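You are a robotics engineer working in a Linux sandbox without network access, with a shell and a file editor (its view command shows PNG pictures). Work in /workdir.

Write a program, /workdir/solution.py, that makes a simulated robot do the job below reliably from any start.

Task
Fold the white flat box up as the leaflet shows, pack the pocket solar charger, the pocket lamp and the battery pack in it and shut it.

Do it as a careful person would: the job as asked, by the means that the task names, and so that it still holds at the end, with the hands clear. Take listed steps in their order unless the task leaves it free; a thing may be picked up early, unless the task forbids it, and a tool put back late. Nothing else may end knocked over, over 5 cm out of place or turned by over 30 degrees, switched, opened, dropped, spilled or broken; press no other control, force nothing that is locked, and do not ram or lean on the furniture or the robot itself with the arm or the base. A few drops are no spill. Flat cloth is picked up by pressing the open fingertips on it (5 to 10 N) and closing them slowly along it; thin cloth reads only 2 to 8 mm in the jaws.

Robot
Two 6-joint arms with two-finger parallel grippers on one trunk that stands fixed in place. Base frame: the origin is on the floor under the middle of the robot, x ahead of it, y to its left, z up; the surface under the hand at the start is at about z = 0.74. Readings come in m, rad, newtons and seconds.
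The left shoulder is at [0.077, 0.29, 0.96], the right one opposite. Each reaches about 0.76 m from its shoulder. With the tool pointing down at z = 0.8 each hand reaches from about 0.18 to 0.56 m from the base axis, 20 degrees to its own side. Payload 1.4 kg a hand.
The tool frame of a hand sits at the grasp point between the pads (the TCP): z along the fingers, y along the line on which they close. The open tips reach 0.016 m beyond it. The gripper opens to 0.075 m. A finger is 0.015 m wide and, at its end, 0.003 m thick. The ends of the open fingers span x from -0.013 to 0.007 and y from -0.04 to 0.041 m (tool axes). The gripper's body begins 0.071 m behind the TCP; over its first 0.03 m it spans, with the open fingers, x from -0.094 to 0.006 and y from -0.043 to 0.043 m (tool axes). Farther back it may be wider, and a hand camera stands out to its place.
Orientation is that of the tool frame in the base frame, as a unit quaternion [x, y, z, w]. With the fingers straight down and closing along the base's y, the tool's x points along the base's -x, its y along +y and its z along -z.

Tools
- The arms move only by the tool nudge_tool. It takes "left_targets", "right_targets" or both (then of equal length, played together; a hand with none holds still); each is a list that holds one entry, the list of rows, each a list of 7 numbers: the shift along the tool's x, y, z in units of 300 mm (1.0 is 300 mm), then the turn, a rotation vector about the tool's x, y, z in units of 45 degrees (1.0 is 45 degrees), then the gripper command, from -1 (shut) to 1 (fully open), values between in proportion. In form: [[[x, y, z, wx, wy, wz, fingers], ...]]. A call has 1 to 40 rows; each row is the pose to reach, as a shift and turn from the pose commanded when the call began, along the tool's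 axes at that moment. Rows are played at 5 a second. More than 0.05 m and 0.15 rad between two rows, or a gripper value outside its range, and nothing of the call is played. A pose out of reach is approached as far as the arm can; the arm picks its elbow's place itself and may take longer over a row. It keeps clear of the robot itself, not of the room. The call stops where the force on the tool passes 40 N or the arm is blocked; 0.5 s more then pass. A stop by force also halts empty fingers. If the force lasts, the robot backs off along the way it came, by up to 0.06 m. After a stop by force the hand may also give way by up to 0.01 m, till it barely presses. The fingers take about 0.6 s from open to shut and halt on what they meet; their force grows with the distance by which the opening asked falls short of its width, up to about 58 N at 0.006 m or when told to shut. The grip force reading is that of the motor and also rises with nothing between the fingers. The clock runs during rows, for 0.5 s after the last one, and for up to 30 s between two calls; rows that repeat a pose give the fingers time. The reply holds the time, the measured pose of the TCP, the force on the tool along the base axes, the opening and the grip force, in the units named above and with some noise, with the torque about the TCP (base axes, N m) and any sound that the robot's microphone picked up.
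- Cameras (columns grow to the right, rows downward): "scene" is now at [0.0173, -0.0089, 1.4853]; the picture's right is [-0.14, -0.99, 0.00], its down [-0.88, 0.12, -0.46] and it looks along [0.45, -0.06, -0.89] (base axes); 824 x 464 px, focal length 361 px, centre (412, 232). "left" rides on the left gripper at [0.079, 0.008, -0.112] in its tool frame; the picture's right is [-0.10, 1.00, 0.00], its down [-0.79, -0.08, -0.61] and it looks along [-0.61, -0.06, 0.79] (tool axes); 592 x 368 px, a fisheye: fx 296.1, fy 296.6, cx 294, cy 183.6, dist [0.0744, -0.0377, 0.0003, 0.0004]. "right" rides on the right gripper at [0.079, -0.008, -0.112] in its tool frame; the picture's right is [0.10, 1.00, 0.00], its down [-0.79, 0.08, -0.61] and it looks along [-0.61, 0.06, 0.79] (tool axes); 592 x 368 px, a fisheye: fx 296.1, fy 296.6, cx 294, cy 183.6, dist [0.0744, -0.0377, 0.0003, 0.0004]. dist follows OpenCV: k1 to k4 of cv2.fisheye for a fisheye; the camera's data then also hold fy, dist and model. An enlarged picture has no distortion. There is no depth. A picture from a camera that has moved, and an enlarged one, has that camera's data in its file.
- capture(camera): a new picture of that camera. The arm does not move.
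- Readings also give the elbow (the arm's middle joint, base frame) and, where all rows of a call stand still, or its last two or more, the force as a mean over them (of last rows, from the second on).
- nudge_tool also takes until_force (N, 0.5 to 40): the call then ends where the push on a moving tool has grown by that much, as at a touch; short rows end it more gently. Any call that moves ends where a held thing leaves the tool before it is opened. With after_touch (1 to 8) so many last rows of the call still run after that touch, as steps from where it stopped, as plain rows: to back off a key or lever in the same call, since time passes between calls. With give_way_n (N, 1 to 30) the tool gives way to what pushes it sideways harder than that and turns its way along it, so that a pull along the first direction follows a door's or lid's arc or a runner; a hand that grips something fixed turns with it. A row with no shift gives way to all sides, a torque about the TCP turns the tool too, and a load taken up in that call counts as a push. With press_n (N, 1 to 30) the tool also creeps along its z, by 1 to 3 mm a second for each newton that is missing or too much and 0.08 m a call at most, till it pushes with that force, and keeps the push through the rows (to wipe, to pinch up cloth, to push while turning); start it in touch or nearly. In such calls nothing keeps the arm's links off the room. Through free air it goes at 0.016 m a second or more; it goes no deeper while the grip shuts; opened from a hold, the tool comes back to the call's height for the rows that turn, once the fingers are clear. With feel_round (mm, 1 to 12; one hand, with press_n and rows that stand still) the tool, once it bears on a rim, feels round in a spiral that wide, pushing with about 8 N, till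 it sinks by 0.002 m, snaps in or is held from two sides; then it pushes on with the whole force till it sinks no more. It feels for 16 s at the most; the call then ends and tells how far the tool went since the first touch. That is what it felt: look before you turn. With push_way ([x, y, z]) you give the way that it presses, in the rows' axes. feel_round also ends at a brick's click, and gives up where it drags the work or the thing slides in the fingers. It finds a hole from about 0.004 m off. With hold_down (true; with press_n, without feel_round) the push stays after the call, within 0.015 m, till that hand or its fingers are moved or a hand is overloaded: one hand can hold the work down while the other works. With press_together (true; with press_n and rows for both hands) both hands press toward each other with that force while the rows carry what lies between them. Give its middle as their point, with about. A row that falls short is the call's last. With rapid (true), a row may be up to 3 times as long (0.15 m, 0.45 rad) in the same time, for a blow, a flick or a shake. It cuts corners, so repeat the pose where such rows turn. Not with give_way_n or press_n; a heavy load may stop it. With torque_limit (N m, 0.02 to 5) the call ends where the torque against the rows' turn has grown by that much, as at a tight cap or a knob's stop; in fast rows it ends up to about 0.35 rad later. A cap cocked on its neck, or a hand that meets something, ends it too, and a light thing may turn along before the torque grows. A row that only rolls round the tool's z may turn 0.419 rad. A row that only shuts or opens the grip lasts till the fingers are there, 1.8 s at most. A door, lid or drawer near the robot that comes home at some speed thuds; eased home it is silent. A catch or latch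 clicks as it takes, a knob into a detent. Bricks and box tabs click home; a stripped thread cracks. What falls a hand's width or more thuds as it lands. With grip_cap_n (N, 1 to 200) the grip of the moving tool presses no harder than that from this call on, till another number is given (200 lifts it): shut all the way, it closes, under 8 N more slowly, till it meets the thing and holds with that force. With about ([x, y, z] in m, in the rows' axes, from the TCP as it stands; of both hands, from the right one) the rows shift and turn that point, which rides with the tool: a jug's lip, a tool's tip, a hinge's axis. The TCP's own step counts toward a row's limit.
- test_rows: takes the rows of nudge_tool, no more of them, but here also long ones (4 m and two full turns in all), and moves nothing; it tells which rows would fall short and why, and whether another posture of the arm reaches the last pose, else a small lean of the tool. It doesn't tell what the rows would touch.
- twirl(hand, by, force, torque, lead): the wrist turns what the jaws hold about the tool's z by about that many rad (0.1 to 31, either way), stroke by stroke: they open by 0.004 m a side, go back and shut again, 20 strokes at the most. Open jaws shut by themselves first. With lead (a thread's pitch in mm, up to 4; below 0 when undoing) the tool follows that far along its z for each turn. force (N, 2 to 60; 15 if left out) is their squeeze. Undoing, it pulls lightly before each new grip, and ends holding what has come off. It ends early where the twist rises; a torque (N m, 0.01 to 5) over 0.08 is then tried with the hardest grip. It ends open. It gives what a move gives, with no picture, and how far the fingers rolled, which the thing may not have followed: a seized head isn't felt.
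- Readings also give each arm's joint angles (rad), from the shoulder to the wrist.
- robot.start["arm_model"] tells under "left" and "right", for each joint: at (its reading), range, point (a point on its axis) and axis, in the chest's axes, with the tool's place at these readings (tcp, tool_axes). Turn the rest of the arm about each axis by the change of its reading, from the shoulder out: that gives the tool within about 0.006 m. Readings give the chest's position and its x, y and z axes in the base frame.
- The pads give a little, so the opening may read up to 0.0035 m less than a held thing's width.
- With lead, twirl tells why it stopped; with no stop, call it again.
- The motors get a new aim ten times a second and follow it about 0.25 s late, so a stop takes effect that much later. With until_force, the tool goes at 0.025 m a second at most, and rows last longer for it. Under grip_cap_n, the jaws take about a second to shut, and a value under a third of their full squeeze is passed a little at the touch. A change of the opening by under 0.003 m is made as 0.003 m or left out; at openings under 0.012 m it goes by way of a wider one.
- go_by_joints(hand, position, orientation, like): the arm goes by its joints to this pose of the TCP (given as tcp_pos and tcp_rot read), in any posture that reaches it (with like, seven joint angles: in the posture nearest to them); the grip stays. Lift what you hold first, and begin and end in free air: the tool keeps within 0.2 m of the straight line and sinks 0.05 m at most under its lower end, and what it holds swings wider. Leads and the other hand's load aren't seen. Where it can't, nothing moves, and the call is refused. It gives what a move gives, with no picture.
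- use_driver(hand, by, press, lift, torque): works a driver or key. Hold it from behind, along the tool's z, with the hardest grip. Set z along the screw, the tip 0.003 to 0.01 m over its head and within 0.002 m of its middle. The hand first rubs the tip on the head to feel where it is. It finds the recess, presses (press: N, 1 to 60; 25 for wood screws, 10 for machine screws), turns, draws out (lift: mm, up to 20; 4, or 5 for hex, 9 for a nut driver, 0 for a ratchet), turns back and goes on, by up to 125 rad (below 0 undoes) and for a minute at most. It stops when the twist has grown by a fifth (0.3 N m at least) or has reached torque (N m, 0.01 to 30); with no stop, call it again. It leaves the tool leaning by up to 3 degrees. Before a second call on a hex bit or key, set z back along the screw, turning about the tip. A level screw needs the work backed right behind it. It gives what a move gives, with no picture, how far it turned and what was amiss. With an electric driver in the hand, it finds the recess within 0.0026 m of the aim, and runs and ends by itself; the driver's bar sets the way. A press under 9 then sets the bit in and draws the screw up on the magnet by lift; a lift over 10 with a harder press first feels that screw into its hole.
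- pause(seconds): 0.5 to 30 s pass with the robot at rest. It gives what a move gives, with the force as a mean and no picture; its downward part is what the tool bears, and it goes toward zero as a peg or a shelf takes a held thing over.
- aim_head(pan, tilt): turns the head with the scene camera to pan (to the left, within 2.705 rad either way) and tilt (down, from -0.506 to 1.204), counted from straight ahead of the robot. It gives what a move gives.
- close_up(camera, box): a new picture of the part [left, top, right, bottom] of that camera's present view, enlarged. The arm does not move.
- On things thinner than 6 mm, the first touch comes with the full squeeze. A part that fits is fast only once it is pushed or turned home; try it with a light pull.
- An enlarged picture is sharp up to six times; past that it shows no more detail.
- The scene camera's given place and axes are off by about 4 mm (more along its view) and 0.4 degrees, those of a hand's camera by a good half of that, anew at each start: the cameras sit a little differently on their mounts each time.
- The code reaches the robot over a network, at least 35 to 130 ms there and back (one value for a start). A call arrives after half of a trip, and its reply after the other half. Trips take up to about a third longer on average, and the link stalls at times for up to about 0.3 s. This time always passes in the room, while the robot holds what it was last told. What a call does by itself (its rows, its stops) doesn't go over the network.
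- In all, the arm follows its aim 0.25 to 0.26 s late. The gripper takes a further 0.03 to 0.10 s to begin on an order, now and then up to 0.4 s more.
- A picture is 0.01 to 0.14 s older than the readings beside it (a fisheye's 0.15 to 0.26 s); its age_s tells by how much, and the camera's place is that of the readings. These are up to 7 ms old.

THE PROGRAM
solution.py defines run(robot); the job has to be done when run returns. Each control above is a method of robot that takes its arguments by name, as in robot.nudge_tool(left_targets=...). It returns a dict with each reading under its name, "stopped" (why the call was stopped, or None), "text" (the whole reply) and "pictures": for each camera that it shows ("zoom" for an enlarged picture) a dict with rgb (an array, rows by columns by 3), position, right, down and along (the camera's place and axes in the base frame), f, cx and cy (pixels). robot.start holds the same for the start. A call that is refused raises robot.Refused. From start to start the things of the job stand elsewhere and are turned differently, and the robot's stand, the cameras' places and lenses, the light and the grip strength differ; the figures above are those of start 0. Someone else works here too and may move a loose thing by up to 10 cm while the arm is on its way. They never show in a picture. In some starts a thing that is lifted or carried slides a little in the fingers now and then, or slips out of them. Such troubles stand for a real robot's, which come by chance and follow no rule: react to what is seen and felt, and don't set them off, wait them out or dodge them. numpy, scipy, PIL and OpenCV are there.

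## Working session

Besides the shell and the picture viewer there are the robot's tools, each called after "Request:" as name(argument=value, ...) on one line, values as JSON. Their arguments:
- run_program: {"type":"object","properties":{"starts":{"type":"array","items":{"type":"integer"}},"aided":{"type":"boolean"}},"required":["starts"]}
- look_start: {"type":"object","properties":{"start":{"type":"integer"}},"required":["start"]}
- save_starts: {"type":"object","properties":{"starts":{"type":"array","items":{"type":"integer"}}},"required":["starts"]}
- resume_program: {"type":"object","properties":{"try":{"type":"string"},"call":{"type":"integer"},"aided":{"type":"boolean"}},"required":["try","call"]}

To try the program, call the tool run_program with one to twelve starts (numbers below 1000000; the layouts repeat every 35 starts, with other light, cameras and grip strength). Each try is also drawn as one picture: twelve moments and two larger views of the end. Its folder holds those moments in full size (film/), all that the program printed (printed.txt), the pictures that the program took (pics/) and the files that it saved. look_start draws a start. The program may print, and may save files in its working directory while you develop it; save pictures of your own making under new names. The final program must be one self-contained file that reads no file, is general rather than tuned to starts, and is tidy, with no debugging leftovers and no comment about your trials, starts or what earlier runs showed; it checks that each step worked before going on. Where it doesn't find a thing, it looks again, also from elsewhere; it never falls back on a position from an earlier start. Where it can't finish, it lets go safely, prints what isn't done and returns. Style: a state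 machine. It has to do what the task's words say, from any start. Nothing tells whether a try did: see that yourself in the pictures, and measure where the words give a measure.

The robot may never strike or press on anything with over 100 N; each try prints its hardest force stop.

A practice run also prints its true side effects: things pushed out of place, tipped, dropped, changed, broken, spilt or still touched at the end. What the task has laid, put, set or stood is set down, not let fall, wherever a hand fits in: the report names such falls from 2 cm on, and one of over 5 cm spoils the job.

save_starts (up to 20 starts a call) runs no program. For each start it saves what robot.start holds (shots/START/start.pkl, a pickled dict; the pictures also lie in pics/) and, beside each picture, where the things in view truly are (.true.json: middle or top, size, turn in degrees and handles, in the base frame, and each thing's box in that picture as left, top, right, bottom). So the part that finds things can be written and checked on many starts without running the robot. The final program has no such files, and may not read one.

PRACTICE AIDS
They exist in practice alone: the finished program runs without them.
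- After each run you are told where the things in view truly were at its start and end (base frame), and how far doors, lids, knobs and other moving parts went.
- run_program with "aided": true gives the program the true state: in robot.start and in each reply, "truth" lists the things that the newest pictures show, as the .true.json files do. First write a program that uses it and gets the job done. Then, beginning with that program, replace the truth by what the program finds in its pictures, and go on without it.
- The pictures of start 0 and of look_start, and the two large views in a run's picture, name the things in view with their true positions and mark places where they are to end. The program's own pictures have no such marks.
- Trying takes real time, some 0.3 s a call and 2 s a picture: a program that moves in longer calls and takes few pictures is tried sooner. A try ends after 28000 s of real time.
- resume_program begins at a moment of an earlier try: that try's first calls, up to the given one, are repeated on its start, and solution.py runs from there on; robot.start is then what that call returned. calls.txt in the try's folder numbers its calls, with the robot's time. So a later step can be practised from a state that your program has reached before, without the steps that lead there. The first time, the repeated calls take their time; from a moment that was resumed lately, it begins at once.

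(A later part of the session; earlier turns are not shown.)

```bash
cd /workdir; for s in 230 233 222 223 224 225 226 227 232 243; do echo "--- $s"; awk '/^==/{p=($2~/^li\//)&&!d; if(q&&!p)d=1; if(p&&q){d=1;p=0}; q=p} p' runs/184_start$s/trace.txt | sed -E 's/ [lr]\(-?[12]?[0-9] -?[0-9]+ -?[0-9]\) F\([^)]*-(1[0-9]|2[0-9])\) w0\.[0-9]//; s/ box\(.*//; s/ [lr]be [0-9]+//g' | grep -E '^  (1[2-7] )|click' | cut -c1-110; done
```

```text
--- 230
  12 #295 r(-40 2 32) F(-1 -1 -6) w47.1 ls 90 wt 98 lfe 92 rfe 92 rs 90
  13 #296 r(-54 1 53) F(0 -0 -2) w46.9 ls 87 fw 73 wt 89 iw 7 lfe 88 rfe 88 rs 87
  14 #297 r(-46 3 42) F(3 -0 -12) w42.9 ls 90 fw 76 wt 94 iw 13 lfe 90 rfe 90 rs 90
  15 #298 r(-44 3 39) F(1 -1 -16) w39.6 wt 87 iw 24
  16 #300 r(-45 2 27) F(5 -1 -13) w13.6 fw 89 wt 94 iw 66
  17 #301 r(-44 -0 23) F(3 -2 -22) w14.7 wt 91 iw 69
--- 233
  12 #244 l(-42 1 29) F(-1 -1 -6) w49.6 wt 98 rfe 93 iw 16 rs 91 lfe 93 ls 91
  13 #245 l(-52 2 51) F(-0 -0 -1) w49.6 fw 75 wt 86 rfe 88 iw 9 rs 87 lfe 88 ls 87
  14 #246 l(-45 -0 41) F(2 1 -9) w42.3 wt 93 iw 14 rs 90 ls 90
  15 #247 l(-43 -1 37) F(1 1 -11) w39.1 fw 78 wt 86 rfe 92 iw 26 lfe 92
  16 #248 l(-45 2 23) F(0 1 -9) w16.5 fw 89 wt 97 rfe 90 iw 61 lfe 90
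  17 #249 l(-45 1 21) F(-1 -0 -19) w15.1 wt 91 iw 69
--- 222
  12 #273 r(-42 -1 32) F(-1 1 -7) w47.5 rs 90 rfe 93 wt 98 lfe 93 ls 90
  13 #274 r(-54 -1 52) F(-0 0 -1) w47.3 rs 86 rfe 88 fw 75 iw 7 wt 87 lfe 88 ls 86
  14 #275 r(-47 -0 40) F(2 -1 -11) w43.1 rs 90 fw 77 iw 13 wt 94 ls 90
  15 #276 r(-45 -1 35) F(2 0 -15) w40.1 rfe 92 fw 79 iw 34 wt 82 lfe 92
  16 #277 r(-43 -1 13) F(-1 3 -7) w16.5 rfe 90 fw 89 iw 86 wt 80 lfe 90
  17 #280 r(-49 -1 -2) F(-2 1 -10) w10.4 iw 108 wt 70
   TEXT 284 heard: click, click
--- 223
  12 #308 r(-39 1 44) F(0 1 -10) w47.3 ls 86 iw 28
  13 #309 r(-49 -1 54) F(-1 -0 -3) w47.5 ls 83 rfe 88 fw 81 lfe 89 iw 22
  14 #310 r(-41 1 28) F(-0 0 -5) w43.5 ls 90 rs 90 rfe 92 fw 90 lfe 92 wt 98 iw 25
  15 #311 r(-34 1 5) F(-1 -0 -1) w40.7 iw 37
  16 #313 r(-47 -1 1) F(-2 -0 -4) w16.0 ls 88 rs 88 rfe 90 lfe 90 wt 70 iw 105
   TEXT 316 heard: click, click
  17 #316 r(-48 -2 -1) F(-2 -0 -10) w9.5 wt 83 iw 97
--- 224
  12 #268 r(-40 1 33) F(-1 -1 -7) w49.8 rfe 94 rs 91 wt 98 lfe 94 ls 91
  13 #269 r(-52 1 54) F(0 1 -2) w46.8 rfe 87 iw 6 rs 86 wt 85 fw 74 lfe 87 ls 86
  14 #270 r(-42 2 41) F(1 -2 -11) w42.8 rfe 91 iw 14 rs 90 wt 93 fw 80 lfe 91 ls 90
  15 #271 r(-30 -3 14) F(-2 -1 -2) w40.0 iw 39 wt 97 fw 88
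  16 #273 r(-41 -3 10) F(-1 1 -6) w14.3 iw 98 wt 73
  17 #274 r(-44 -5 2) F(-1 -1 -9) w10.4 iw 109 wt 70
   TEXT 278 heard: click, click
--- 225
  12 #285 l(-40 -1 28) F(1 1 -7) w47.0 ls 91 wt 98 iw 17 lfe 93 rfe 93 rs 91
  13 #286 l(-52 0 51) F(-0 0 -1) w47.0 ls 86 fw 75 wt 86 iw 10 lfe 88 rfe 88 rs 86
  14 #287 l(-43 -2 38) F(2 1 -10) w42.9 ls 90 fw 81 wt 92 iw 17 lfe 92 rfe 92 rs 90
  15 #288 l(-33 2 7) F(-1 0 -3) w40.3 fw 90 wt 98 iw 36
  16 #292 l(-48 3 -0) F(-1 0 -3) w13.4 ls 88 wt 70 iw 104 rfe 90 rs 88
  17 #295 l(-50 6 -3) F(-0 1 -11) w9.3 wt 79 iw 101
   TEXT 296 heard: click, click
--- 226
  12 #309 r(-44 0 33) F(0 1 -8) w49.6 rs 91 rfe 93 wt 98 iw 19 lfe 93 ls 91
  13 #310 r(-54 -2 52) F(-1 -0 -2) w49.6 rs 87 rfe 88 fw 77 wt 84 iw 12 lfe 88 ls 87
  14 #311 r(-45 0 40) F(2 -1 -10) w43.2 rs 90 rfe 91 fw 82 wt 89 iw 23 lfe 91 ls 90
  15 #312 r(-34 2 10) F(-1 1 -1) w38.0 fw 88 wt 97 iw 41
  16 #315 r(-49 3 2) F(-1 1 0) w15.1 wt 70 iw 109 ls 88
  17 #317 r(-48 7 1) F(-0 -1 -13) w8.4 wt 73
   TEXT 320 heard: click, click
--- 227
  12 #293 r(-40 1 30) F(0 0 -6) w47.4 iw 16 wt 98 lfe 93 ls 91 rfe 93 rs 91
  13 #294 r(-53 1 52) F(-1 0 -1) w47.1 iw 9 wt 86 lfe 88 fw 73 ls 86 rfe 88 rs 86
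  14 #295 r(-45 2 41) F(3 -1 -11) w42.9 iw 16 wt 92 lfe 91 fw 78 ls 90 rfe 91 rs 90
  15 #296 r(-41 2 33) F(1 -1 -12) w39.9 iw 37 wt 84 lfe 94 fw 83 rfe 95
  16 #297 r(-43 -1 17) F(2 -1 -8) w17.7 iw 71 wt 90 lfe 90 fw 89 rfe 90
  17 #298 r(-46 -0 16) F(2 -1 -19) w12.0 iw 101 wt 71
   TEXT 305 heard: click, click
--- 232
  12 #365 r(-38 -1 34) F(-0 -0 -5) w49.6 ls 91 lfe 94 wt 97 rs 91 rfe 94
  13 #366 r(-51 -1 54) F(-1 2 -2) w49.6 ls 85 fw 75 lfe 88 wt 83 iw 6 rs 86 rfe 88
  14 #367 r(-41 0 41) F(2 0 -13) w42.3 ls 90 fw 79 lfe 92 wt 93 iw 14 rs 90 rfe 92
  15 #368 r(-35 -1 15) F(-1 -2 -5) w39.4 fw 88 lfe 90 wt 98 iw 43 rfe 90
  16 #369 r(-39 -3 12) F(1 -2 -7) w17.1 wt 81 iw 85
  17 #371 r(-47 -4 12) F(-1 -1 -16) w9.6 wt 70 iw 109
   TEXT 375 heard: click, click
--- 243
  12 #334 r(-39 2 33) F(-1 0 -6) w49.7 ls 91 rs 91 lfe 94 rfe 94 wt 98
  13 #335 r(-53 2 53) F(-1 0 -2) w49.5 ls 86 rs 86 fw 74 lfe 88 rfe 88 wt 85 iw 6
  14 #336 r(-42 2 40) F(1 -0 -10) w42.3 ls 90 rs 90 fw 79 lfe 93 rfe 93 wt 94 iw 12
  15 #337 r(-39 2 32) F(2 1 -14) w39.1 fw 84 wt 85 iw 36
  16 #338 r(-41 0 14) F(1 -0 -8) w18.4 fw 89 lfe 90 rfe 90 wt 90 iw 71
  17 #339 r(-44 -0 14) F(0 -2 -18) w12.2 ls 88 rs 88 wt 72 iw 101
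   TEXT 342 heard: click, click
```

```bash
cd /workdir; cat parts/10_base.py | sed -n '1,380p'
```

```text
"""Fold a flat mailer box, pack three things in it and shut it.

Lengths are in millimetres, angles in degrees and forces in newtons unless a name says otherwise. Places are in
the robot's base frame, with z counted from the table top. The box has its own frame: u runs from the middle of
its floor toward the lid, and v to the left of that.
"""
import contextlib
import copy
import functools
import itertools
import re
from collections import namedtuple

import cv2
import numpy as np
from scipy import ndimage, optimize, sparse
from scipy.sparse.csgraph import dijkstra
from scipy.spatial import KDTree
from scipy.spatial.transform import Rotation

TABLE = np.array([0, 0, 740.0])
HANDS = ("left", "right")
OTHER = {"left": "right", "right": "left"}


class Trouble(Exception):
    """A step did not go as planned."""


# ---------------------------------------------------------------------------------------------------- geometry

def vec(*a):
    return np.array(a, float)


def unit(v):
    return np.asarray(v, float) / np.linalg.norm(v)


def turn(rotvec):
    return cv2.Rodrigues(np.asarray(rotvec, float))[0]


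def turn_of(matrix):
    return Rotation.from_matrix(matrix).as_rotvec()


def rx(degrees):
    return turn([np.radians(degrees), 0, 0])


def ry(degrees):
    return turn([0, np.radians(degrees), 0])


def rz(degrees):
    return turn([0, 0, np.radians(degrees)])


def cosd(degrees):
    return np.cos(np.radians(degrees))


def sind(degrees):
    return np.sin(np.radians(degrees))


def wrap(degrees):
    return (degrees + 180) % 360 - 180


def up(height):
    return vec(0, 0, height)


MIRROR = np.diag([1.0, -1.0, 1.0])
TIP = up(16)


def tool(heading, tilt=0, lean=0):
    """A hand that points down with its camera toward heading, tipped that way by tilt and toward -y by lean."""
    return rx(lean) @ rz(heading) @ ry(tilt) @ rx(180)


Way = namedtuple("Way", "p R gap force", defaults=(None, None, None, (0, 0, 0)))
Way.__doc__ = "Fingertip place, hand orientation, opening and push. None keeps the former value."


def follow(last, way):
    return Way(*(old if new is None else np.asarray(new, float) for old, new in zip(last, way)))


class Frame:
    """A place on the table with a heading. With side = 1 its y axis is mirrored."""

    def __init__(self, x, y, yaw, side=-1):
        self.pose = vec(x, y, yaw)
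        self.origin = vec(x, y, 0)
        self.flip = MIRROR if side > 0 else np.eye(3)
        self.axes = rz(yaw) @ self.flip

    def outer(self, p):
        return self.origin + np.asarray(p, float) @ self.axes.T

    def inner(self, p):
        return (p - self.origin) @ self.axes

    def ways(self, ways):
        return [Way(None if w.p is None else self.outer(w.p), None if w.R is None else self.axes @ w.R @ self.flip,
                    w.gap, self.axes @ vec(*w.force)) for w in ways]


def spins(poses):
    """The rotation matrices of many poses (x, y, yaw)."""
    return Rotation.from_rotvec(np.radians(poses[:, 2:]) * up(1)).as_matrix()


def placed(poses, points):
    """The points of a frame, for many poses of that frame."""
    return np.asarray(points, float) @ spins(poses).transpose(0, 2, 1) + (poses * (1, 1, 0))[:, None]


# ---------------------------------------------------------------------------------------------------- the arms

class Arm:
    """One arm: its kinematics, the errors of its readings, what it was last told and what it last read."""

    JOINTS = [0, 1, 3, 4, 5, 6]
    STIFFNESS = vec(80, 80, 80, 10, 10, 10) * 1000
    FRICTION = vec(3.5, 5, 3, 3.5, 4, 3.5) / 1000
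    LONGEST_LEAD = 102  # A command much farther from the hand than this is stopped as blocked.

    def __init__(self, name, start):
        model = start["arm_model"][name]
        chest = np.array(start["chest position"]) * 1000 - TABLE
        self.name, self.side = name, 1 if name == "left" else -1
        self.home = np.array(model["at"])[self.JOINTS]
        self.points = np.array(model["point"])[self.JOINTS] * 1000 + chest
        self.axes = np.array([unit(a) for a in np.array(model["axis"])[self.JOINTS]])
        self.limits = np.array(model["range"])[self.JOINTS]
        self.tcp = np.array(model["tcp"]) * 1000 + chest
        u, _, v = np.linalg.svd(np.array(model["tool_axes"]).T)
        self.tool = u @ v
        self.errors = np.zeros(18)
        self.read(start)
        self.gap, self.parked = self.width, False
        self.told = (self.read_p, self.read_R)
        self.restart()

    def read(self, reply):
        self.read_p = np.array(reply[self.name + "_tcp_pos"]) * 1000 - TABLE
        self.read_R = Rotation.from_quat(reply[self.name + "_tcp_rot"]).as_matrix()
        self.read_q = np.array(reply[self.name + "_joint angles"])[self.JOINTS]
        self.push = -np.array(reply[self.name + "_ft_force"])
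        self.width = reply[self.name + "_grip_width"] * 1000

    def restart(self):
        """Aim at where the hand is, without any push."""
        self.q = self.joints()
        self.heading = np.zeros(6)
        self.aim = Way(*self.true_tip(self.q), self.gap, np.zeros(3))

    def anchor(self):
        """Commands are relative and drift: in free air, take up what the readings differ from the plan."""
        p, R = self.chain(self.q)[:2]
        self.told = (self.told[0] + 0.8 * (self.read_p - p), turn(0.8 * turn_of(self.read_R @ R.T)) @ self.told[1])

    def chain(self, q):
        R, t, points, axes = np.eye(3), np.zeros(3), [], []
        for point, axis, angle in zip(self.points, self.axes, q - self.home):
            points.append(R @ point + t)
            axes.append(R @ axis)
            step = turn(axis * angle)
            t, R = t + R @ (point - step @ point), R @ step
        return R @ self.tcp + t, R @ self.tool, np.array(points), np.array(axes)

    def inverse(self, p, R, q, offset=0):
        for _ in range(40):
            at, facing, points, axes = self.chain(q + offset)
            miss = np.r_[p - at, 200 * turn_of(R @ facing.T)]
            if np.linalg.norm(miss) < 0.02:
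                break
            J = np.r_[np.cross(axes, at - points).T, 200 * axes.T]
            step = np.linalg.solve(J.T @ J + 10 * np.eye(6), J.T @ miss)
            q = np.clip(q + step * min(1, 0.4 / abs(step).max()), *self.limits.T)
        return q, np.linalg.norm(miss)

    def joints(self):
        return self.inverse(self.read_p, self.read_R, self.read_q)[0]

    def true_tip(self, q, errors=None):
        """Errors: six joint offsets, shift and turn of the arm's foot, shift and turn of its camera."""
        e = self.errors if errors is None else errors
        p, R = self.chain(q + e[:6])[:2]
        mount, foot = turn(e[9:12]), self.points[0]
        return foot + e[6:9] + mount @ (p + R @ TIP - foot), mount @ R

    def tip(self):
        return self.true_tip(self.joints())

    def solve(self, p, R, q):
        e = self.errors
        mount, foot = turn(e[9:12]), self.points[0]
        return self.inverse(foot + mount.T @ (p - R @ TIP - e[6:9] - foot), mount.T @ R, q, e[:6])

    def plan(self, ways, step):
        """Commands that lead the fingertip through the ways, allowing for the joints' softness and friction."""
        commands, last, q, heading = [], self.aim, self.q, self.heading
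        for way in ways:
            way = follow(last, way)
            spin = turn_of(last.R.T @ way.R)
            n = int(np.ceil(max(np.linalg.norm(way.p - last.p) / step, np.linalg.norm(spin) / 0.135,
                                np.linalg.norm(way.force - last.force) / 5, 1) - 1e-9))
            for share in np.arange(1, n + 1) / n:
                p, force = last.p + share * (way.p - last.p), last.force + share * (way.force - last.force)
                before = q
                q, miss = self.solve(p, last.R @ turn(spin * share), q)
                if miss > (6 if share == 1 else 30):
                    raise Trouble("the %s hand cannot reach %s" % (self.name, p.round()))
                heading = np.clip(heading + (q - before) / self.FRICTION, -1, 1)
                at, R, points, axes = self.chain(q)
                levers = np.cross(axes, at + R @ TIP - points)
                lead = levers @ force / self.STIFFNESS
                lead = lead / max(np.linalg.norm(self.chain(q + lead)[0] - at) / self.LONGEST_LEAD, 1)
                lead = lead + heading * self.FRICTION
                commands.append((*self.chain(np.clip(q + lead, *self.limits.T))[:2], float(way.gap)))
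            last = way
        return commands, (last, q, heading)

    def rows(self, commands):
        p, R = self.told
        return [[*map(float, R.T @ (q - p) / 300), *map(float, turn_of(R.T @ S) / (np.pi / 4)),
                 float(np.clip(gap / 37.5 - 1, -1, 1))] for q, S, gap in commands]

    def posture(self, p, R):
        """For many fingertip poses: the joints, the degrees left to their nearest limit, and the arm's corners."""
        upper, fore, foot = 264, 252.3, self.points[0] + self.errors[6:9]
        wrist = p - R @ vec(44, 0, 182.3)
        swing = np.arctan2(wrist[..., 1] - foot[1], wrist[..., 0] - foot[0])
        out = np.stack([np.cos(swing), np.sin(swing), 0 * swing], -1)
        across = np.cross(up(1), out)
        pitch = np.arctan2((R[..., 2] * out).sum(-1), R[..., 2, 2]) % (2 * np.pi)

        def toward(angle):
            return out * np.sin(angle)[..., None] + up(1) * np.cos(angle)[..., None]

        pivot = np.cross(across, toward(pitch))
        knuckle, shoulder = wrist - 74 * toward(pitch), foot + 20 * out + up(40.9)
        span = knuckle - shoulder
        bend = np.arccos(np.clip(((span ** 2).sum(-1) - upper ** 2 - fore ** 2) / (2 * upper * fore), -1, 1))
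        lift = (np.arctan2((span * out).sum(-1), span[..., 2])
                - np.arctan2(fore * np.sin(bend), upper + fore * np.cos(bend)))
        yaw = np.arccos(np.clip(-self.side * (R[..., 2] * across).sum(-1), -1, 1))
        roll = self.side * np.arctan2((R[..., 1] * pivot).sum(-1), (R[..., 0] * pivot).sum(-1))
        q = np.stack([-self.side * swing, lift, bend + 0.2405, pitch - lift - bend - 0.2405, yaw, roll], -1)
        q = q - self.errors[:6]
        room = np.minimum(np.minimum(q - self.limits[:, 0], self.limits[:, 1] - q).min(-1),
                          np.minimum((bend - 0.35) / 2, lift + 0.45))
        elbow, crook = shoulder + upper * toward(lift), knuckle - 245 * toward(lift + bend + 0.2405)
        return q, np.degrees(room), (shoulder, elbow, crook, knuckle, wrist, pivot)

    RADII = vec(9, 9, 15, 15, 3, 3, 3, 3, 38, 38, 33, 17, 10, 34, 43, 44, 38, 48, 72, 70, 50, 50, 55)
    FINGERS, HAND, BELOW_ELBOW = 4, 13, 17

    @staticmethod
    def hand(p, R, gap):
        """The middles of the balls that stand for the hand."""
        balls = vec((-3, gap / 2, -6), (-3, -gap / 2, -6), (-10, gap / 2, -32), (-10, -gap / 2, -32),
                    *itertools.product((3, -91), (-40, 40), (-90,)),
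                    (-25, 0, -85), (-70, 0, -85), (-44, 0, -130), (85, 0, -136), (30, 0, -136))
        return p[..., None, :] + balls @ np.swapaxes(R, -1, -2)

    def balls(self, p, R, gap, corners):
        """The middles of the balls that stand for the hand and the arm."""
        shoulder, elbow, crook, knuckle, wrist, pivot = corners
        arm = [wrist + 10 * pivot, wrist - 54 * pivot] + [knuckle + k * (crook - knuckle) for k in (0, .25, .5, .78)]
        arm += [elbow + k * (shoulder - elbow) for k in (0, .3, .6, .9)]
        return np.concatenate([self.hand(p, R, gap), np.stack(arm, -2)], -2)

    def figure(self):
        """The balls as the arm stands now."""
        p, R = self.tip()
        return self.balls(p, R, self.width, self.posture(p, R)[2])

    def rest(self):
        """A pose beside the table's middle, out of the head camera's view of it."""
        return Way(self.points[0] * (1, 1, 0) + vec(190, 165 * self.side, 190), tool(180 + 40 * self.side), 60)

    def aside(self, swing):
        """A pose over the tallest things, swung outward so that the table's end is in view too."""
        return Way(self.points[0] * (1, 1, 0) + rz(swing * self.side) @ vec(280, 0, 320), tool(180 + swing * self.side, 25), 60)


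def apart(a, b):
    """The room between two arms, given by their balls."""
    distance = np.linalg.norm(a[..., :, None, :] - b[..., None, :, :], axis=-1)
    return (distance - Arm.RADII - Arm.RADII[:, None]).min((-1, -2))


def between(a, b, share):
    return a[0] + share * (b[0] - a[0]), a[1] @ turn(share * turn_of(a[1].T @ b[1])), b[2]


def strides(a, b, longest):
    angle = np.linalg.norm(turn_of(a[1].T @ b[1]))
    return int(np.ceil(max(np.linalg.norm(b[0] - a[0]) / longest, angle * 330 / longest, 1)))


class Body:
    """Both arms behind one interface."""

    def __init__(self, robot):
        self.robot = robot
        self.arms = {h: Arm(h, robot.start) for h in HANDS}
        self.clicked = False

    def call(self, name, **arguments):
        try:
            reply = getattr(self.robot, name)(**arguments)
        except self.robot.Refused as refusal:
            raise Trouble("%s was refused: %s" % (name, refusal))
        if "left_tcp_pos" in reply:
            for arm in self.arms.values():
                arm.read(reply)
        self.clicked |= bool(re.search(r"heard.*click", reply["text"]))
        return reply

    def figures(self):
        return [arm.figure() for arm in self.arms.values()]

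    def wait(self, seconds):
        self.call("pause", seconds=seconds)

    def settle(self, hands):
        for _ in range(2):
            for h in hands:
                self.arms[h].anchor()
            self.move({h: [Way()] for h in hands})

    def move(self, ways, step=45):
        """Lead the fingertips through their ways together. A hand without ways keeps its pose and its push."""
        plans = {h: self.arms[h].plan(w, step) for h, w in ways.items() if w}
        count = max(len(commands) for commands, _ in plans.values())
        standing = {h: (*arm.told, arm.gap) for h, arm in self.arms.items()}
        todo = {h: plans[h][0] + plans[h][0][-1:] * (count - len(plans[h][0])) for h in plans}
        stops = 0
        while count:
            rows, origin = {h: [] for h in todo}, []
            last = {h: self.arms[h].told for h in todo}
            for i in range(count):
                n = min(max(strides(last[h], todo[h][i], 9 if stops and not i else 49) for h in todo), 40)
                far = max(np.linalg.norm(turn_of(self.arms[h].told[1].T @ todo[h][i][1])) for h in todo)
                if origin and (len(origin) + n > 40 or far > 2.9):
                    break
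                for h in todo:
                    rows[h] += [between(last[h], todo[h][i], k / n) for k in range(1, n + 1)]
                    last[h] = todo[h][i]
                origin += [i] * n
            reply = self.call("nudge_tool", **{h + "_targets": [self.arms[h].rows(rows[h])] for h in rows})
            done = origin[-1] + 1
            for h in rows:
                self.arms[h].told, self.arms[h].gap = last[h][:2], last[h][2]
            short = max(map(float, re.findall(r"short by (\d+\.\d+) m", reply["text"])), default=0)
            if reply["stopped"] or short > 0.012:
                why = reply["stopped"] or "a pose was out of reach"
                stops += 0.15 if "left the tool" in why else 1 if "force on the tool" in why else 2
                for h, arm in self.arms.items():
                    arm.told = (arm.read_p, arm.read_R)
                    if h not in todo:
                        lead = np.linalg.norm(standing[h][0] - arm.read_p)
                        todo[h] = [between(arm.told, standing[h], 1 / max(lead / 88, 1))] * count
                if stops >= 2:
                    for arm in self.arms.values():
                        arm.restart()
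                    raise Trouble(why)
                row = re.search(r"row (\d+)", why)
                done = origin[min(int(row.group(1)), len(origin)) - 1] if row else done - 1
            todo, count = {h: commands[done:] for h, commands in todo.items()}, count - done
        for h, (_, state) in plans.items():
            self.arms[h].aim, self.arms[h].q, self.arms[h].heading = state
```

```bash
cd /workdir; awk '/^==/{p=($2~/^li\//)} p' runs/184_start222/trace.txt | tail -9 | cut -c1-140;  grep -A14 "#4[89][0-9] t" runs/184_start232/trace.txt | cut -c1-150 | head -24; awk '/^==/{p=($2~/^ls\//)} p' runs/184_start243/trace.txt | cut -c1-150 | head -40
```

```text
   TEXT 284 heard: click, click
  20 #284 l(17 10 -1) F(-1 2 -14) w0.0 r(-49 -3 13) F(-1 1 -18) w9.1 iw 100 wt 80 box(6 2 -0|0)
  29 #285 l(17 10 -1) F(-2 1 -15) w0.0 r(-49 -1 78) F(0 0 0) w24.1  box(6 2 -0|0)
  30 #287 r(-49 -2 78) F(-1 -1 0) w24.1  box(6 2 -0|0)
  31 #288 r(-43 -0 52) F(-1 -1 0) w0.0  box(6 2 -0|0)
  32 #289 r(-45 -0 46) F(0 0 -1) w0.0 iw 97 box(6 2 -0|0)
  33 #290 r(-44 0 96) F(-3 1 1) w0.0  box(6 2 -0|0)
  agree #292 0.95
  seen #293 [ 413.  -111.5   62.5] fw89 wt96/82 iw91/97 
== bp/r20 #496 t981 [322.  -79.  -36.2] 
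   STOP 497 stopped in row 7 (right hand): the arm was blocked; the commanded pose is now the measured
  0 #497   
TROUBLE #497 stopped in row 7 (right hand): the arm was blocked; the commanded pose is now the measured one
== recover #497
  agree #498 0.97
  seen #499 [322.  -79.  -36.2]   s(6 -49 -2) l(8 8 -1)
== bp/r20 #499 t984 [322.  -79.  -36.2] 
  0 #503 r(297 -324 45) F(0 -1 -0) w60.3  
  confirm battery pack [ 4.5 -2.   0. ]
  0 #505 r(302 -323 45) F(1 -0 -1) w60.3  
  1 #506 r(302 -322 4) F(0 -0 -4) w37.4  
  agree #511 0.97
  0 #512 r(5 58 11) F(0 -0 0) w37.4  
  1 #513 r(4 56 86) F(-0 -0 2) w44.4  
  agree #515 0.97
  seen #515 [322.  -79.  -36.2]   s(6 -49 -2) l(8 8 -2) b(6 58 0)
== Hr(362,-179,64) #515 t1006 [322.  -79.  -36.2] 
  agree #520 0.97
  0 #520 r(0 97 59) F(1 1 0) w35.4  
  1 #521 r(1 98 28) F(1 2 -0) w2.0  
  0 #523 r(-2 95 98) F(-1 0 1) w36.0  box(-8 1 -1|0)
== ls/r9 #141 t249 [ 489.5 -204.5  150.8] 11
  agree #146 0.91
  0 #146 r(68 128 17) F(-1 0 0) w39.8  
  1 #147 r(70 130 4) F(0 0 -3) w39.8  
  2 #148 r(73 120 4) F(-1 -4 -5) w40.0  
  3 #149 r(73 120 4) F(-2 -2 -7) w39.8  
  4 #150 r(69 103 7) F(0 -0 0) w39.8  box(-4 -16 -0|0)
  7 #151 r(72 105 3) F(-2 0 -11) w36.1  box(-4 -16 -0|0)
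TROUBLE #151 the right jaws read 36.1 mm
== ls/r5 #155 t270 [ 499.5 -192.5  150.5] 11
  agree #160 0.91
  0 #160 r(69 129 17) F(-0 -1 0) w39.8  
  1 #161 r(71 131 4) F(-2 1 -4) w39.8  
  2 #162 r(73 116 4) F(-1 -2 -2) w39.8  box(-1 -3 -0|0)
  3 #163 r(70 109 6) F(1 -2 -1) w39.8  box(-2 -10 -1|0)
  7 #164 r(73 109 1) F(-0 0 -7) w38.4  box(-2 -10 -1|0)
  8 #166 r(77 109 20) F(-1 -1 -1) w38.4 ls 51 box(1 0 -1|0)
  9 #167 r(74 107 17) F(-0 -2 0) w27.4 bw -3 ls 26 box(-1 0 -1|1)
  10 #168 r(73 113 16) F(-1 1 1) w27.4 bw -0 ls 16 box(-1 0 -1|0)
  11 #169 r(74 115 62) F(-0 -0 1) w27.4 ls 19 box(-1 0 -1|0)
  12 #174 l(-31 -55 16) F(1 -1 0) w0.0 r(0 166 14) F(-1 0 0) w0.0  box(-1 0 -1|0)
   STOP 175 stopped in row 6 (left hand): the arm was blocked (hand on something outside); the command
  13 #175 l(-35 -54 9) F(-1 -0 -1) w0.0 r(0 160 8) F(-0 1 -0) w0.0  box(-1 0 -1|0)
TROUBLE #175 stopped in row 6 (left hand): the arm was blocked (hand on something outside); the commanded pose is now the measured one
== ls/r8 #182 t324 [ 500.  -193.5  149.8] 11
  agree #189 0.93
  0 #189 l(-30 -55 14) F(3 0 0) w0.0 r(1 166 13) F(-1 -0 -0) w0.0  
  1 #190 l(-25 -52 1) F(0 1 -10) w0.0 r(0 160 9) F(1 -0 -0) w0.0  
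  2 #192 l(-24 -53 0) F(-2 1 -9) w0.0 r(1 72 19) F(3 -6 -9) w0.0 lbe -22 ls 144 lfe -22 
  3 #193 l(-29 -86 100) F(0 -0 1) w0.0 r(0 125 95) F(-1 -1 1) w0.0 lbe -8 ls 84 lfe -8 box(-1 -4 0|0)
  agree #197 0.91
  seen #197 [ 502.5 -191.   150.2] ls84 lfe-7 lbe-8 
```

```bash
cd /workdir; sed -n '496,499p' runs/184_start232/calls.txt | cut -c1-400; sed -n '174,176p' runs/184_start243/calls.txt | cut -c1-400; grep -B12 "^== bp/r20 #496" runs/184_start232/trace.txt | cut -c1-130; grep -c "blocked" runs/18[04]*/trace.txt | grep -v ":0"; grep -h "^cal" runs/184_start243/trace.txt | tail -1
```

```text
496 981.5 s close_up
497 983.7 s nudge_tool
498 983.8 s close_up
499 983.9 s close_up
174 305.8 s nudge_tool
175 308.1 s nudge_tool
176 310.0 s nudge_tool
  agree #476 0.96
  seen #477 [322.  -79.  -36.2]   s(5 -49 -2)
== l/r20 #477 t951 [322.  -79.  -36.2] 
  0 #481 r(198 -355 43) F(1 0 1) w56.3  
  confirm lamp [ 2.8 -1.  -1.5]
  0 #483 r(204 -355 45) F(1 0 1) w56.3  
  1 #484 r(203 -353 4) F(-1 -0 -2) w33.3  
  agree #490 0.97
  0 #491 r(13 8 6) F(-1 0 0) w33.3  
  1 #492 r(12 7 78) F(1 -1 0) w41.5  
  agree #495 0.97
  seen #496 [322.  -79.  -36.2]   s(6 -48 -2) l(8 8 -2)
== bp/r20 #496 t981 [322.  -79.  -36.2] 
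runs/180_start220/trace.txt:2
runs/184_start232/trace.txt:2
runs/184_start243/trace.txt:2
cal [(9, array([ 0.4,  1.2, -0.2,  1.7,  2.6, -3.1]), array([  2.1, -11.4,  -2. ]), '0.62'), (9, array([-0. ,  0.2,  0.6,  1.5,  0.6, -0.6]), array([ 4.7, -5. , -2.2]), '0.72')]
```

View /workdir/runs/184_start232/film.png

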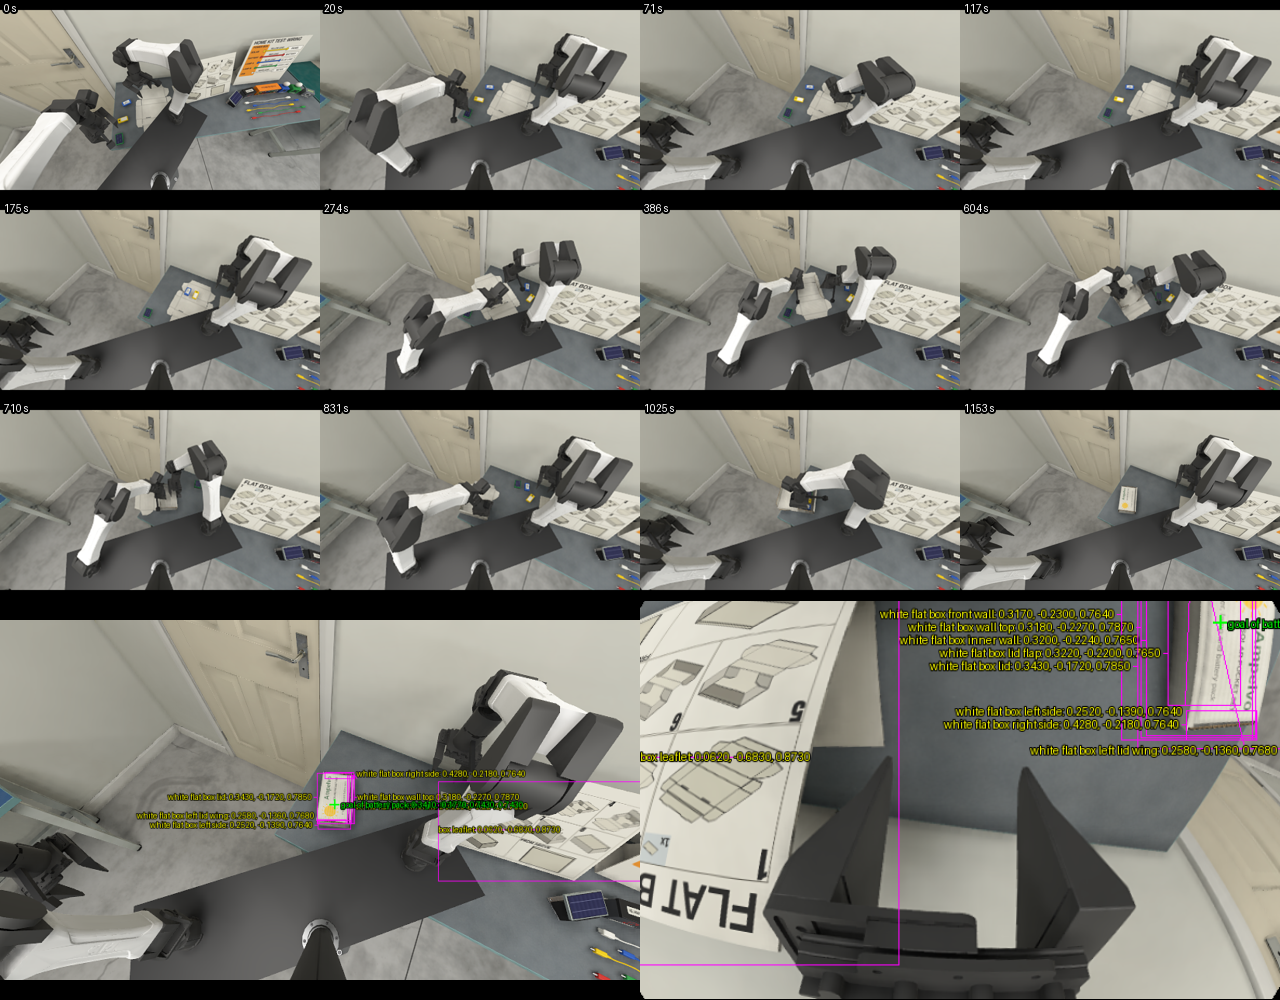

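```bash
cd /workdir; cat parts/29_room.py; cat dev/t1.py; ls runs/184_start232/pics | sed -n '1,400p' | tail -22 | tr '\n' ' '
```

```text
# ---------------------------------------------------------------------------------------------------- the room

CELL, CORNER = 5, vec(-100, -1000)
PLAN = np.stack(np.meshgrid(np.arange(-100, 1000, CELL), np.arange(-1000, 600, CELL), 0.0, indexing="ij"), -1)[:, :, 0]
PLATFORM = vec((170, -410, 125), (170, 410, 125), (-200, 410, 125), (-200, -410, 125))


def cells(points):
    """Places as pixels of a picture of the table from above."""
    return (points[..., 1::-1] - CORNER[::-1]) / CELL


def lookup(field, points):
    i = np.clip(np.int32((points[..., :2] - CORNER) / CELL + 0.5), 0, np.array(field.shape[:2]) - 1)
    return field[i[..., 0], i[..., 1]]


def empty_plan():
    return np.zeros(PLAN.shape[:2], np.uint8)


def distance_from(mask):
    return cv2.distanceTransform(np.uint8(mask == 0), cv2.DIST_L2, 5) * CELL


def tones(rgb, blur=0.8):
    """The logarithm of the brightness, and how much bluer than red each pixel is."""
    r, g, b = np.moveaxis(np.log(cv2.GaussianBlur(np.float32(rgb), (0, 0), blur) + 8), -1, 0)
    return np.stack([(r + g + b) / 3, b - r], -1)


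class Room:
    """The table top, and the things on and behind it that must not be touched."""

    LAYER, TALLEST = 20, 280

    def __init__(self, sights, loose):
        bare = np.any([sight.bare_table() for sight in sights], 0)
        eye, movable = sights[0].view, empty_plan()
        self.in_view = distance_from(~sights[0].in_view())
        for shape in loose:
            paint_hull(movable, cells(eye.shade(shape)), 1)
        movable = distance_from(movable) < 13
        covered = paint_hull(empty_plan(), cells(eye.shade(PLATFORM)), 1) > 0
        solid = ndimage.binary_opening(bare, np.ones((4, 4)))
        labels, _ = ndimage.label(solid | movable)
        hull = cv2.convexHull(np.float32(PLAN[solid & np.isin(labels, labels[movable])][:, :2]))[:, 0]
        top = paint(empty_plan(), cells(hull), 1)
        self.inside = distance_from(1 - top) - distance_from(top)
        behind = np.zeros_like(bare)
        for a, b in zip(hull, np.roll(hull, -1, 0)):
            outward = unit(b - a)[::-1] * (1, -1)
            if outward @ unit(a + b) > 0.75 and np.linalg.norm(b - a) > 60:
                behind |= (PLAN[..., :2] - a) @ outward > 0
        bare = ndimage.binary_dilation(bare) | movable | covered
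        self.taken = column = ~bare & ((self.inside > 12) | behind)
        layers = []
        for z in range(0, 2 * self.TALLEST, self.LAYER):
            layers.append(column & (z <= self.TALLEST))
            column = column & ~lookup(bare, eye.shade(PLAN + up(z + self.LAYER / 2)))
        self.space = ndimage.distance_transform_edt(~np.stack(layers, -1), (CELL, CELL, self.LAYER)).astype(np.float32)

    def distance(self, points):
        i = np.clip(np.int32((points - (*CORNER, 0)) / (CELL, CELL, self.LAYER) + 0.5), 0, np.array(self.space.shape) - 1)
        return self.space[i[..., 0], i[..., 1], i[..., 2]]

    def clearance(self, balls, push=0):
        """The room that an arm has to the things, the robot's platform and the table."""
        balls, radii = balls[..., :Arm.BELOW_ELBOW, :], Arm.RADII[:Arm.BELOW_ELBOW]
        platform = np.linalg.norm(np.maximum(balls[..., ::2] - PLATFORM[0, ::2], 0), axis=-1) - 2 * push
        room = (np.minimum(platform, self.distance(balls)) - radii).min(-1)
        return np.minimum(room, 2 * ((balls[..., 2] - radii)[..., Arm.FINGERS:Arm.HAND].min(-1) - 3))
from dj import *
import re,glob
class Fake:
    Refused=Exception; start={}
def load(run,n):
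    return restore(Fake(),run,n)[0]
def leads(j,task):
    out=[]
    for role,ways in enumerate(task.poses):
        a=j.hands.arms[task.hands[role]]; m=(0,0)
        for w in j.eyes.box.ways(ways):
            if np.linalg.norm(w.force)>3:
                q=a.solve(w.p,w.R,a.posture(w.p,w.R)[0])[0]; at,R,points,axes=a.chain(q)
                lead=np.cross(axes,at+R@TIP-points)@w.force/a.STIFFNESS
                m=max(m,(round(np.linalg.norm(a.chain(q+lead)[0]-at)),round(np.linalg.norm(w.force))))
        out.append(m)
    return out
if __name__=='__main__':
  for f in sorted(glob.glob('/workdir/runs/1[5-7]*/trace.txt')):
    run=f.split('/')[-2]
    if not os.path.exists('/workdir/runs/%s/ck/room.pkl'%run) or not any(k in run for k in ('167_','173_','start161','start207')): continue
    o=[]
    for m in re.finditer(r'== (\w+)/([lr])\d+ #(\d+) t\d+ \[.*\] (\d+)',open(f).read()):
        try: j=load(run,int(m.group(3)))
        except Exception as e: continue
        steps=[s for st in make_stages() for s in st if ''.join(w[0] for w in s.name.split()[-2:] if w!='the')==m.group(1) and not s.item]
        T=steps[0].tasks(j.planner)
        if int(m.group(4))<len(T): o.append('%s%s%s'%(m.group(1),m.group(4),str(leads(j,T[int(m.group(4))])).replace(' ','')))
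    print(run,*o)
  far=footprint({**FLAT,'left side':82,'left front ear':-12,'left back ear':-12}); far=far[far[:,2]>8]
  far=np.array([(u,100+z*0.14,z) for u in range(-110,106,5) for z in (15,30,45)])
  for heading,holder in ((0,0),(0,-90),(0,90),(0,-45),(180,90),(180,-90),(180,180)):
    print(heading,holder,[round(float((KDTree(far).query(b)[0]-Arm.RADII[:13]).min())) for tilt in (12,24,36) for b in [Arm.hand(vec(-30,55,3),ry(tilt*cosd(heading))@rx(-22)@tool(holder),0)]])
551_zoom.json 551_zoom.png 552_zoom.json 552_zoom.png 557_right.json 557_right.png 564_zoom.json 564_zoom.png 568_zoom.json 568_zoom.png 573_zoom.json 573_zoom.png 579_zoom.json 579_zoom.png 585_zoom.json 585_zoom.png 613_zoom.json 613_zoom.png 619_zoom.json 619_zoom.png 635_zoom.json 635_zoom.png 
```

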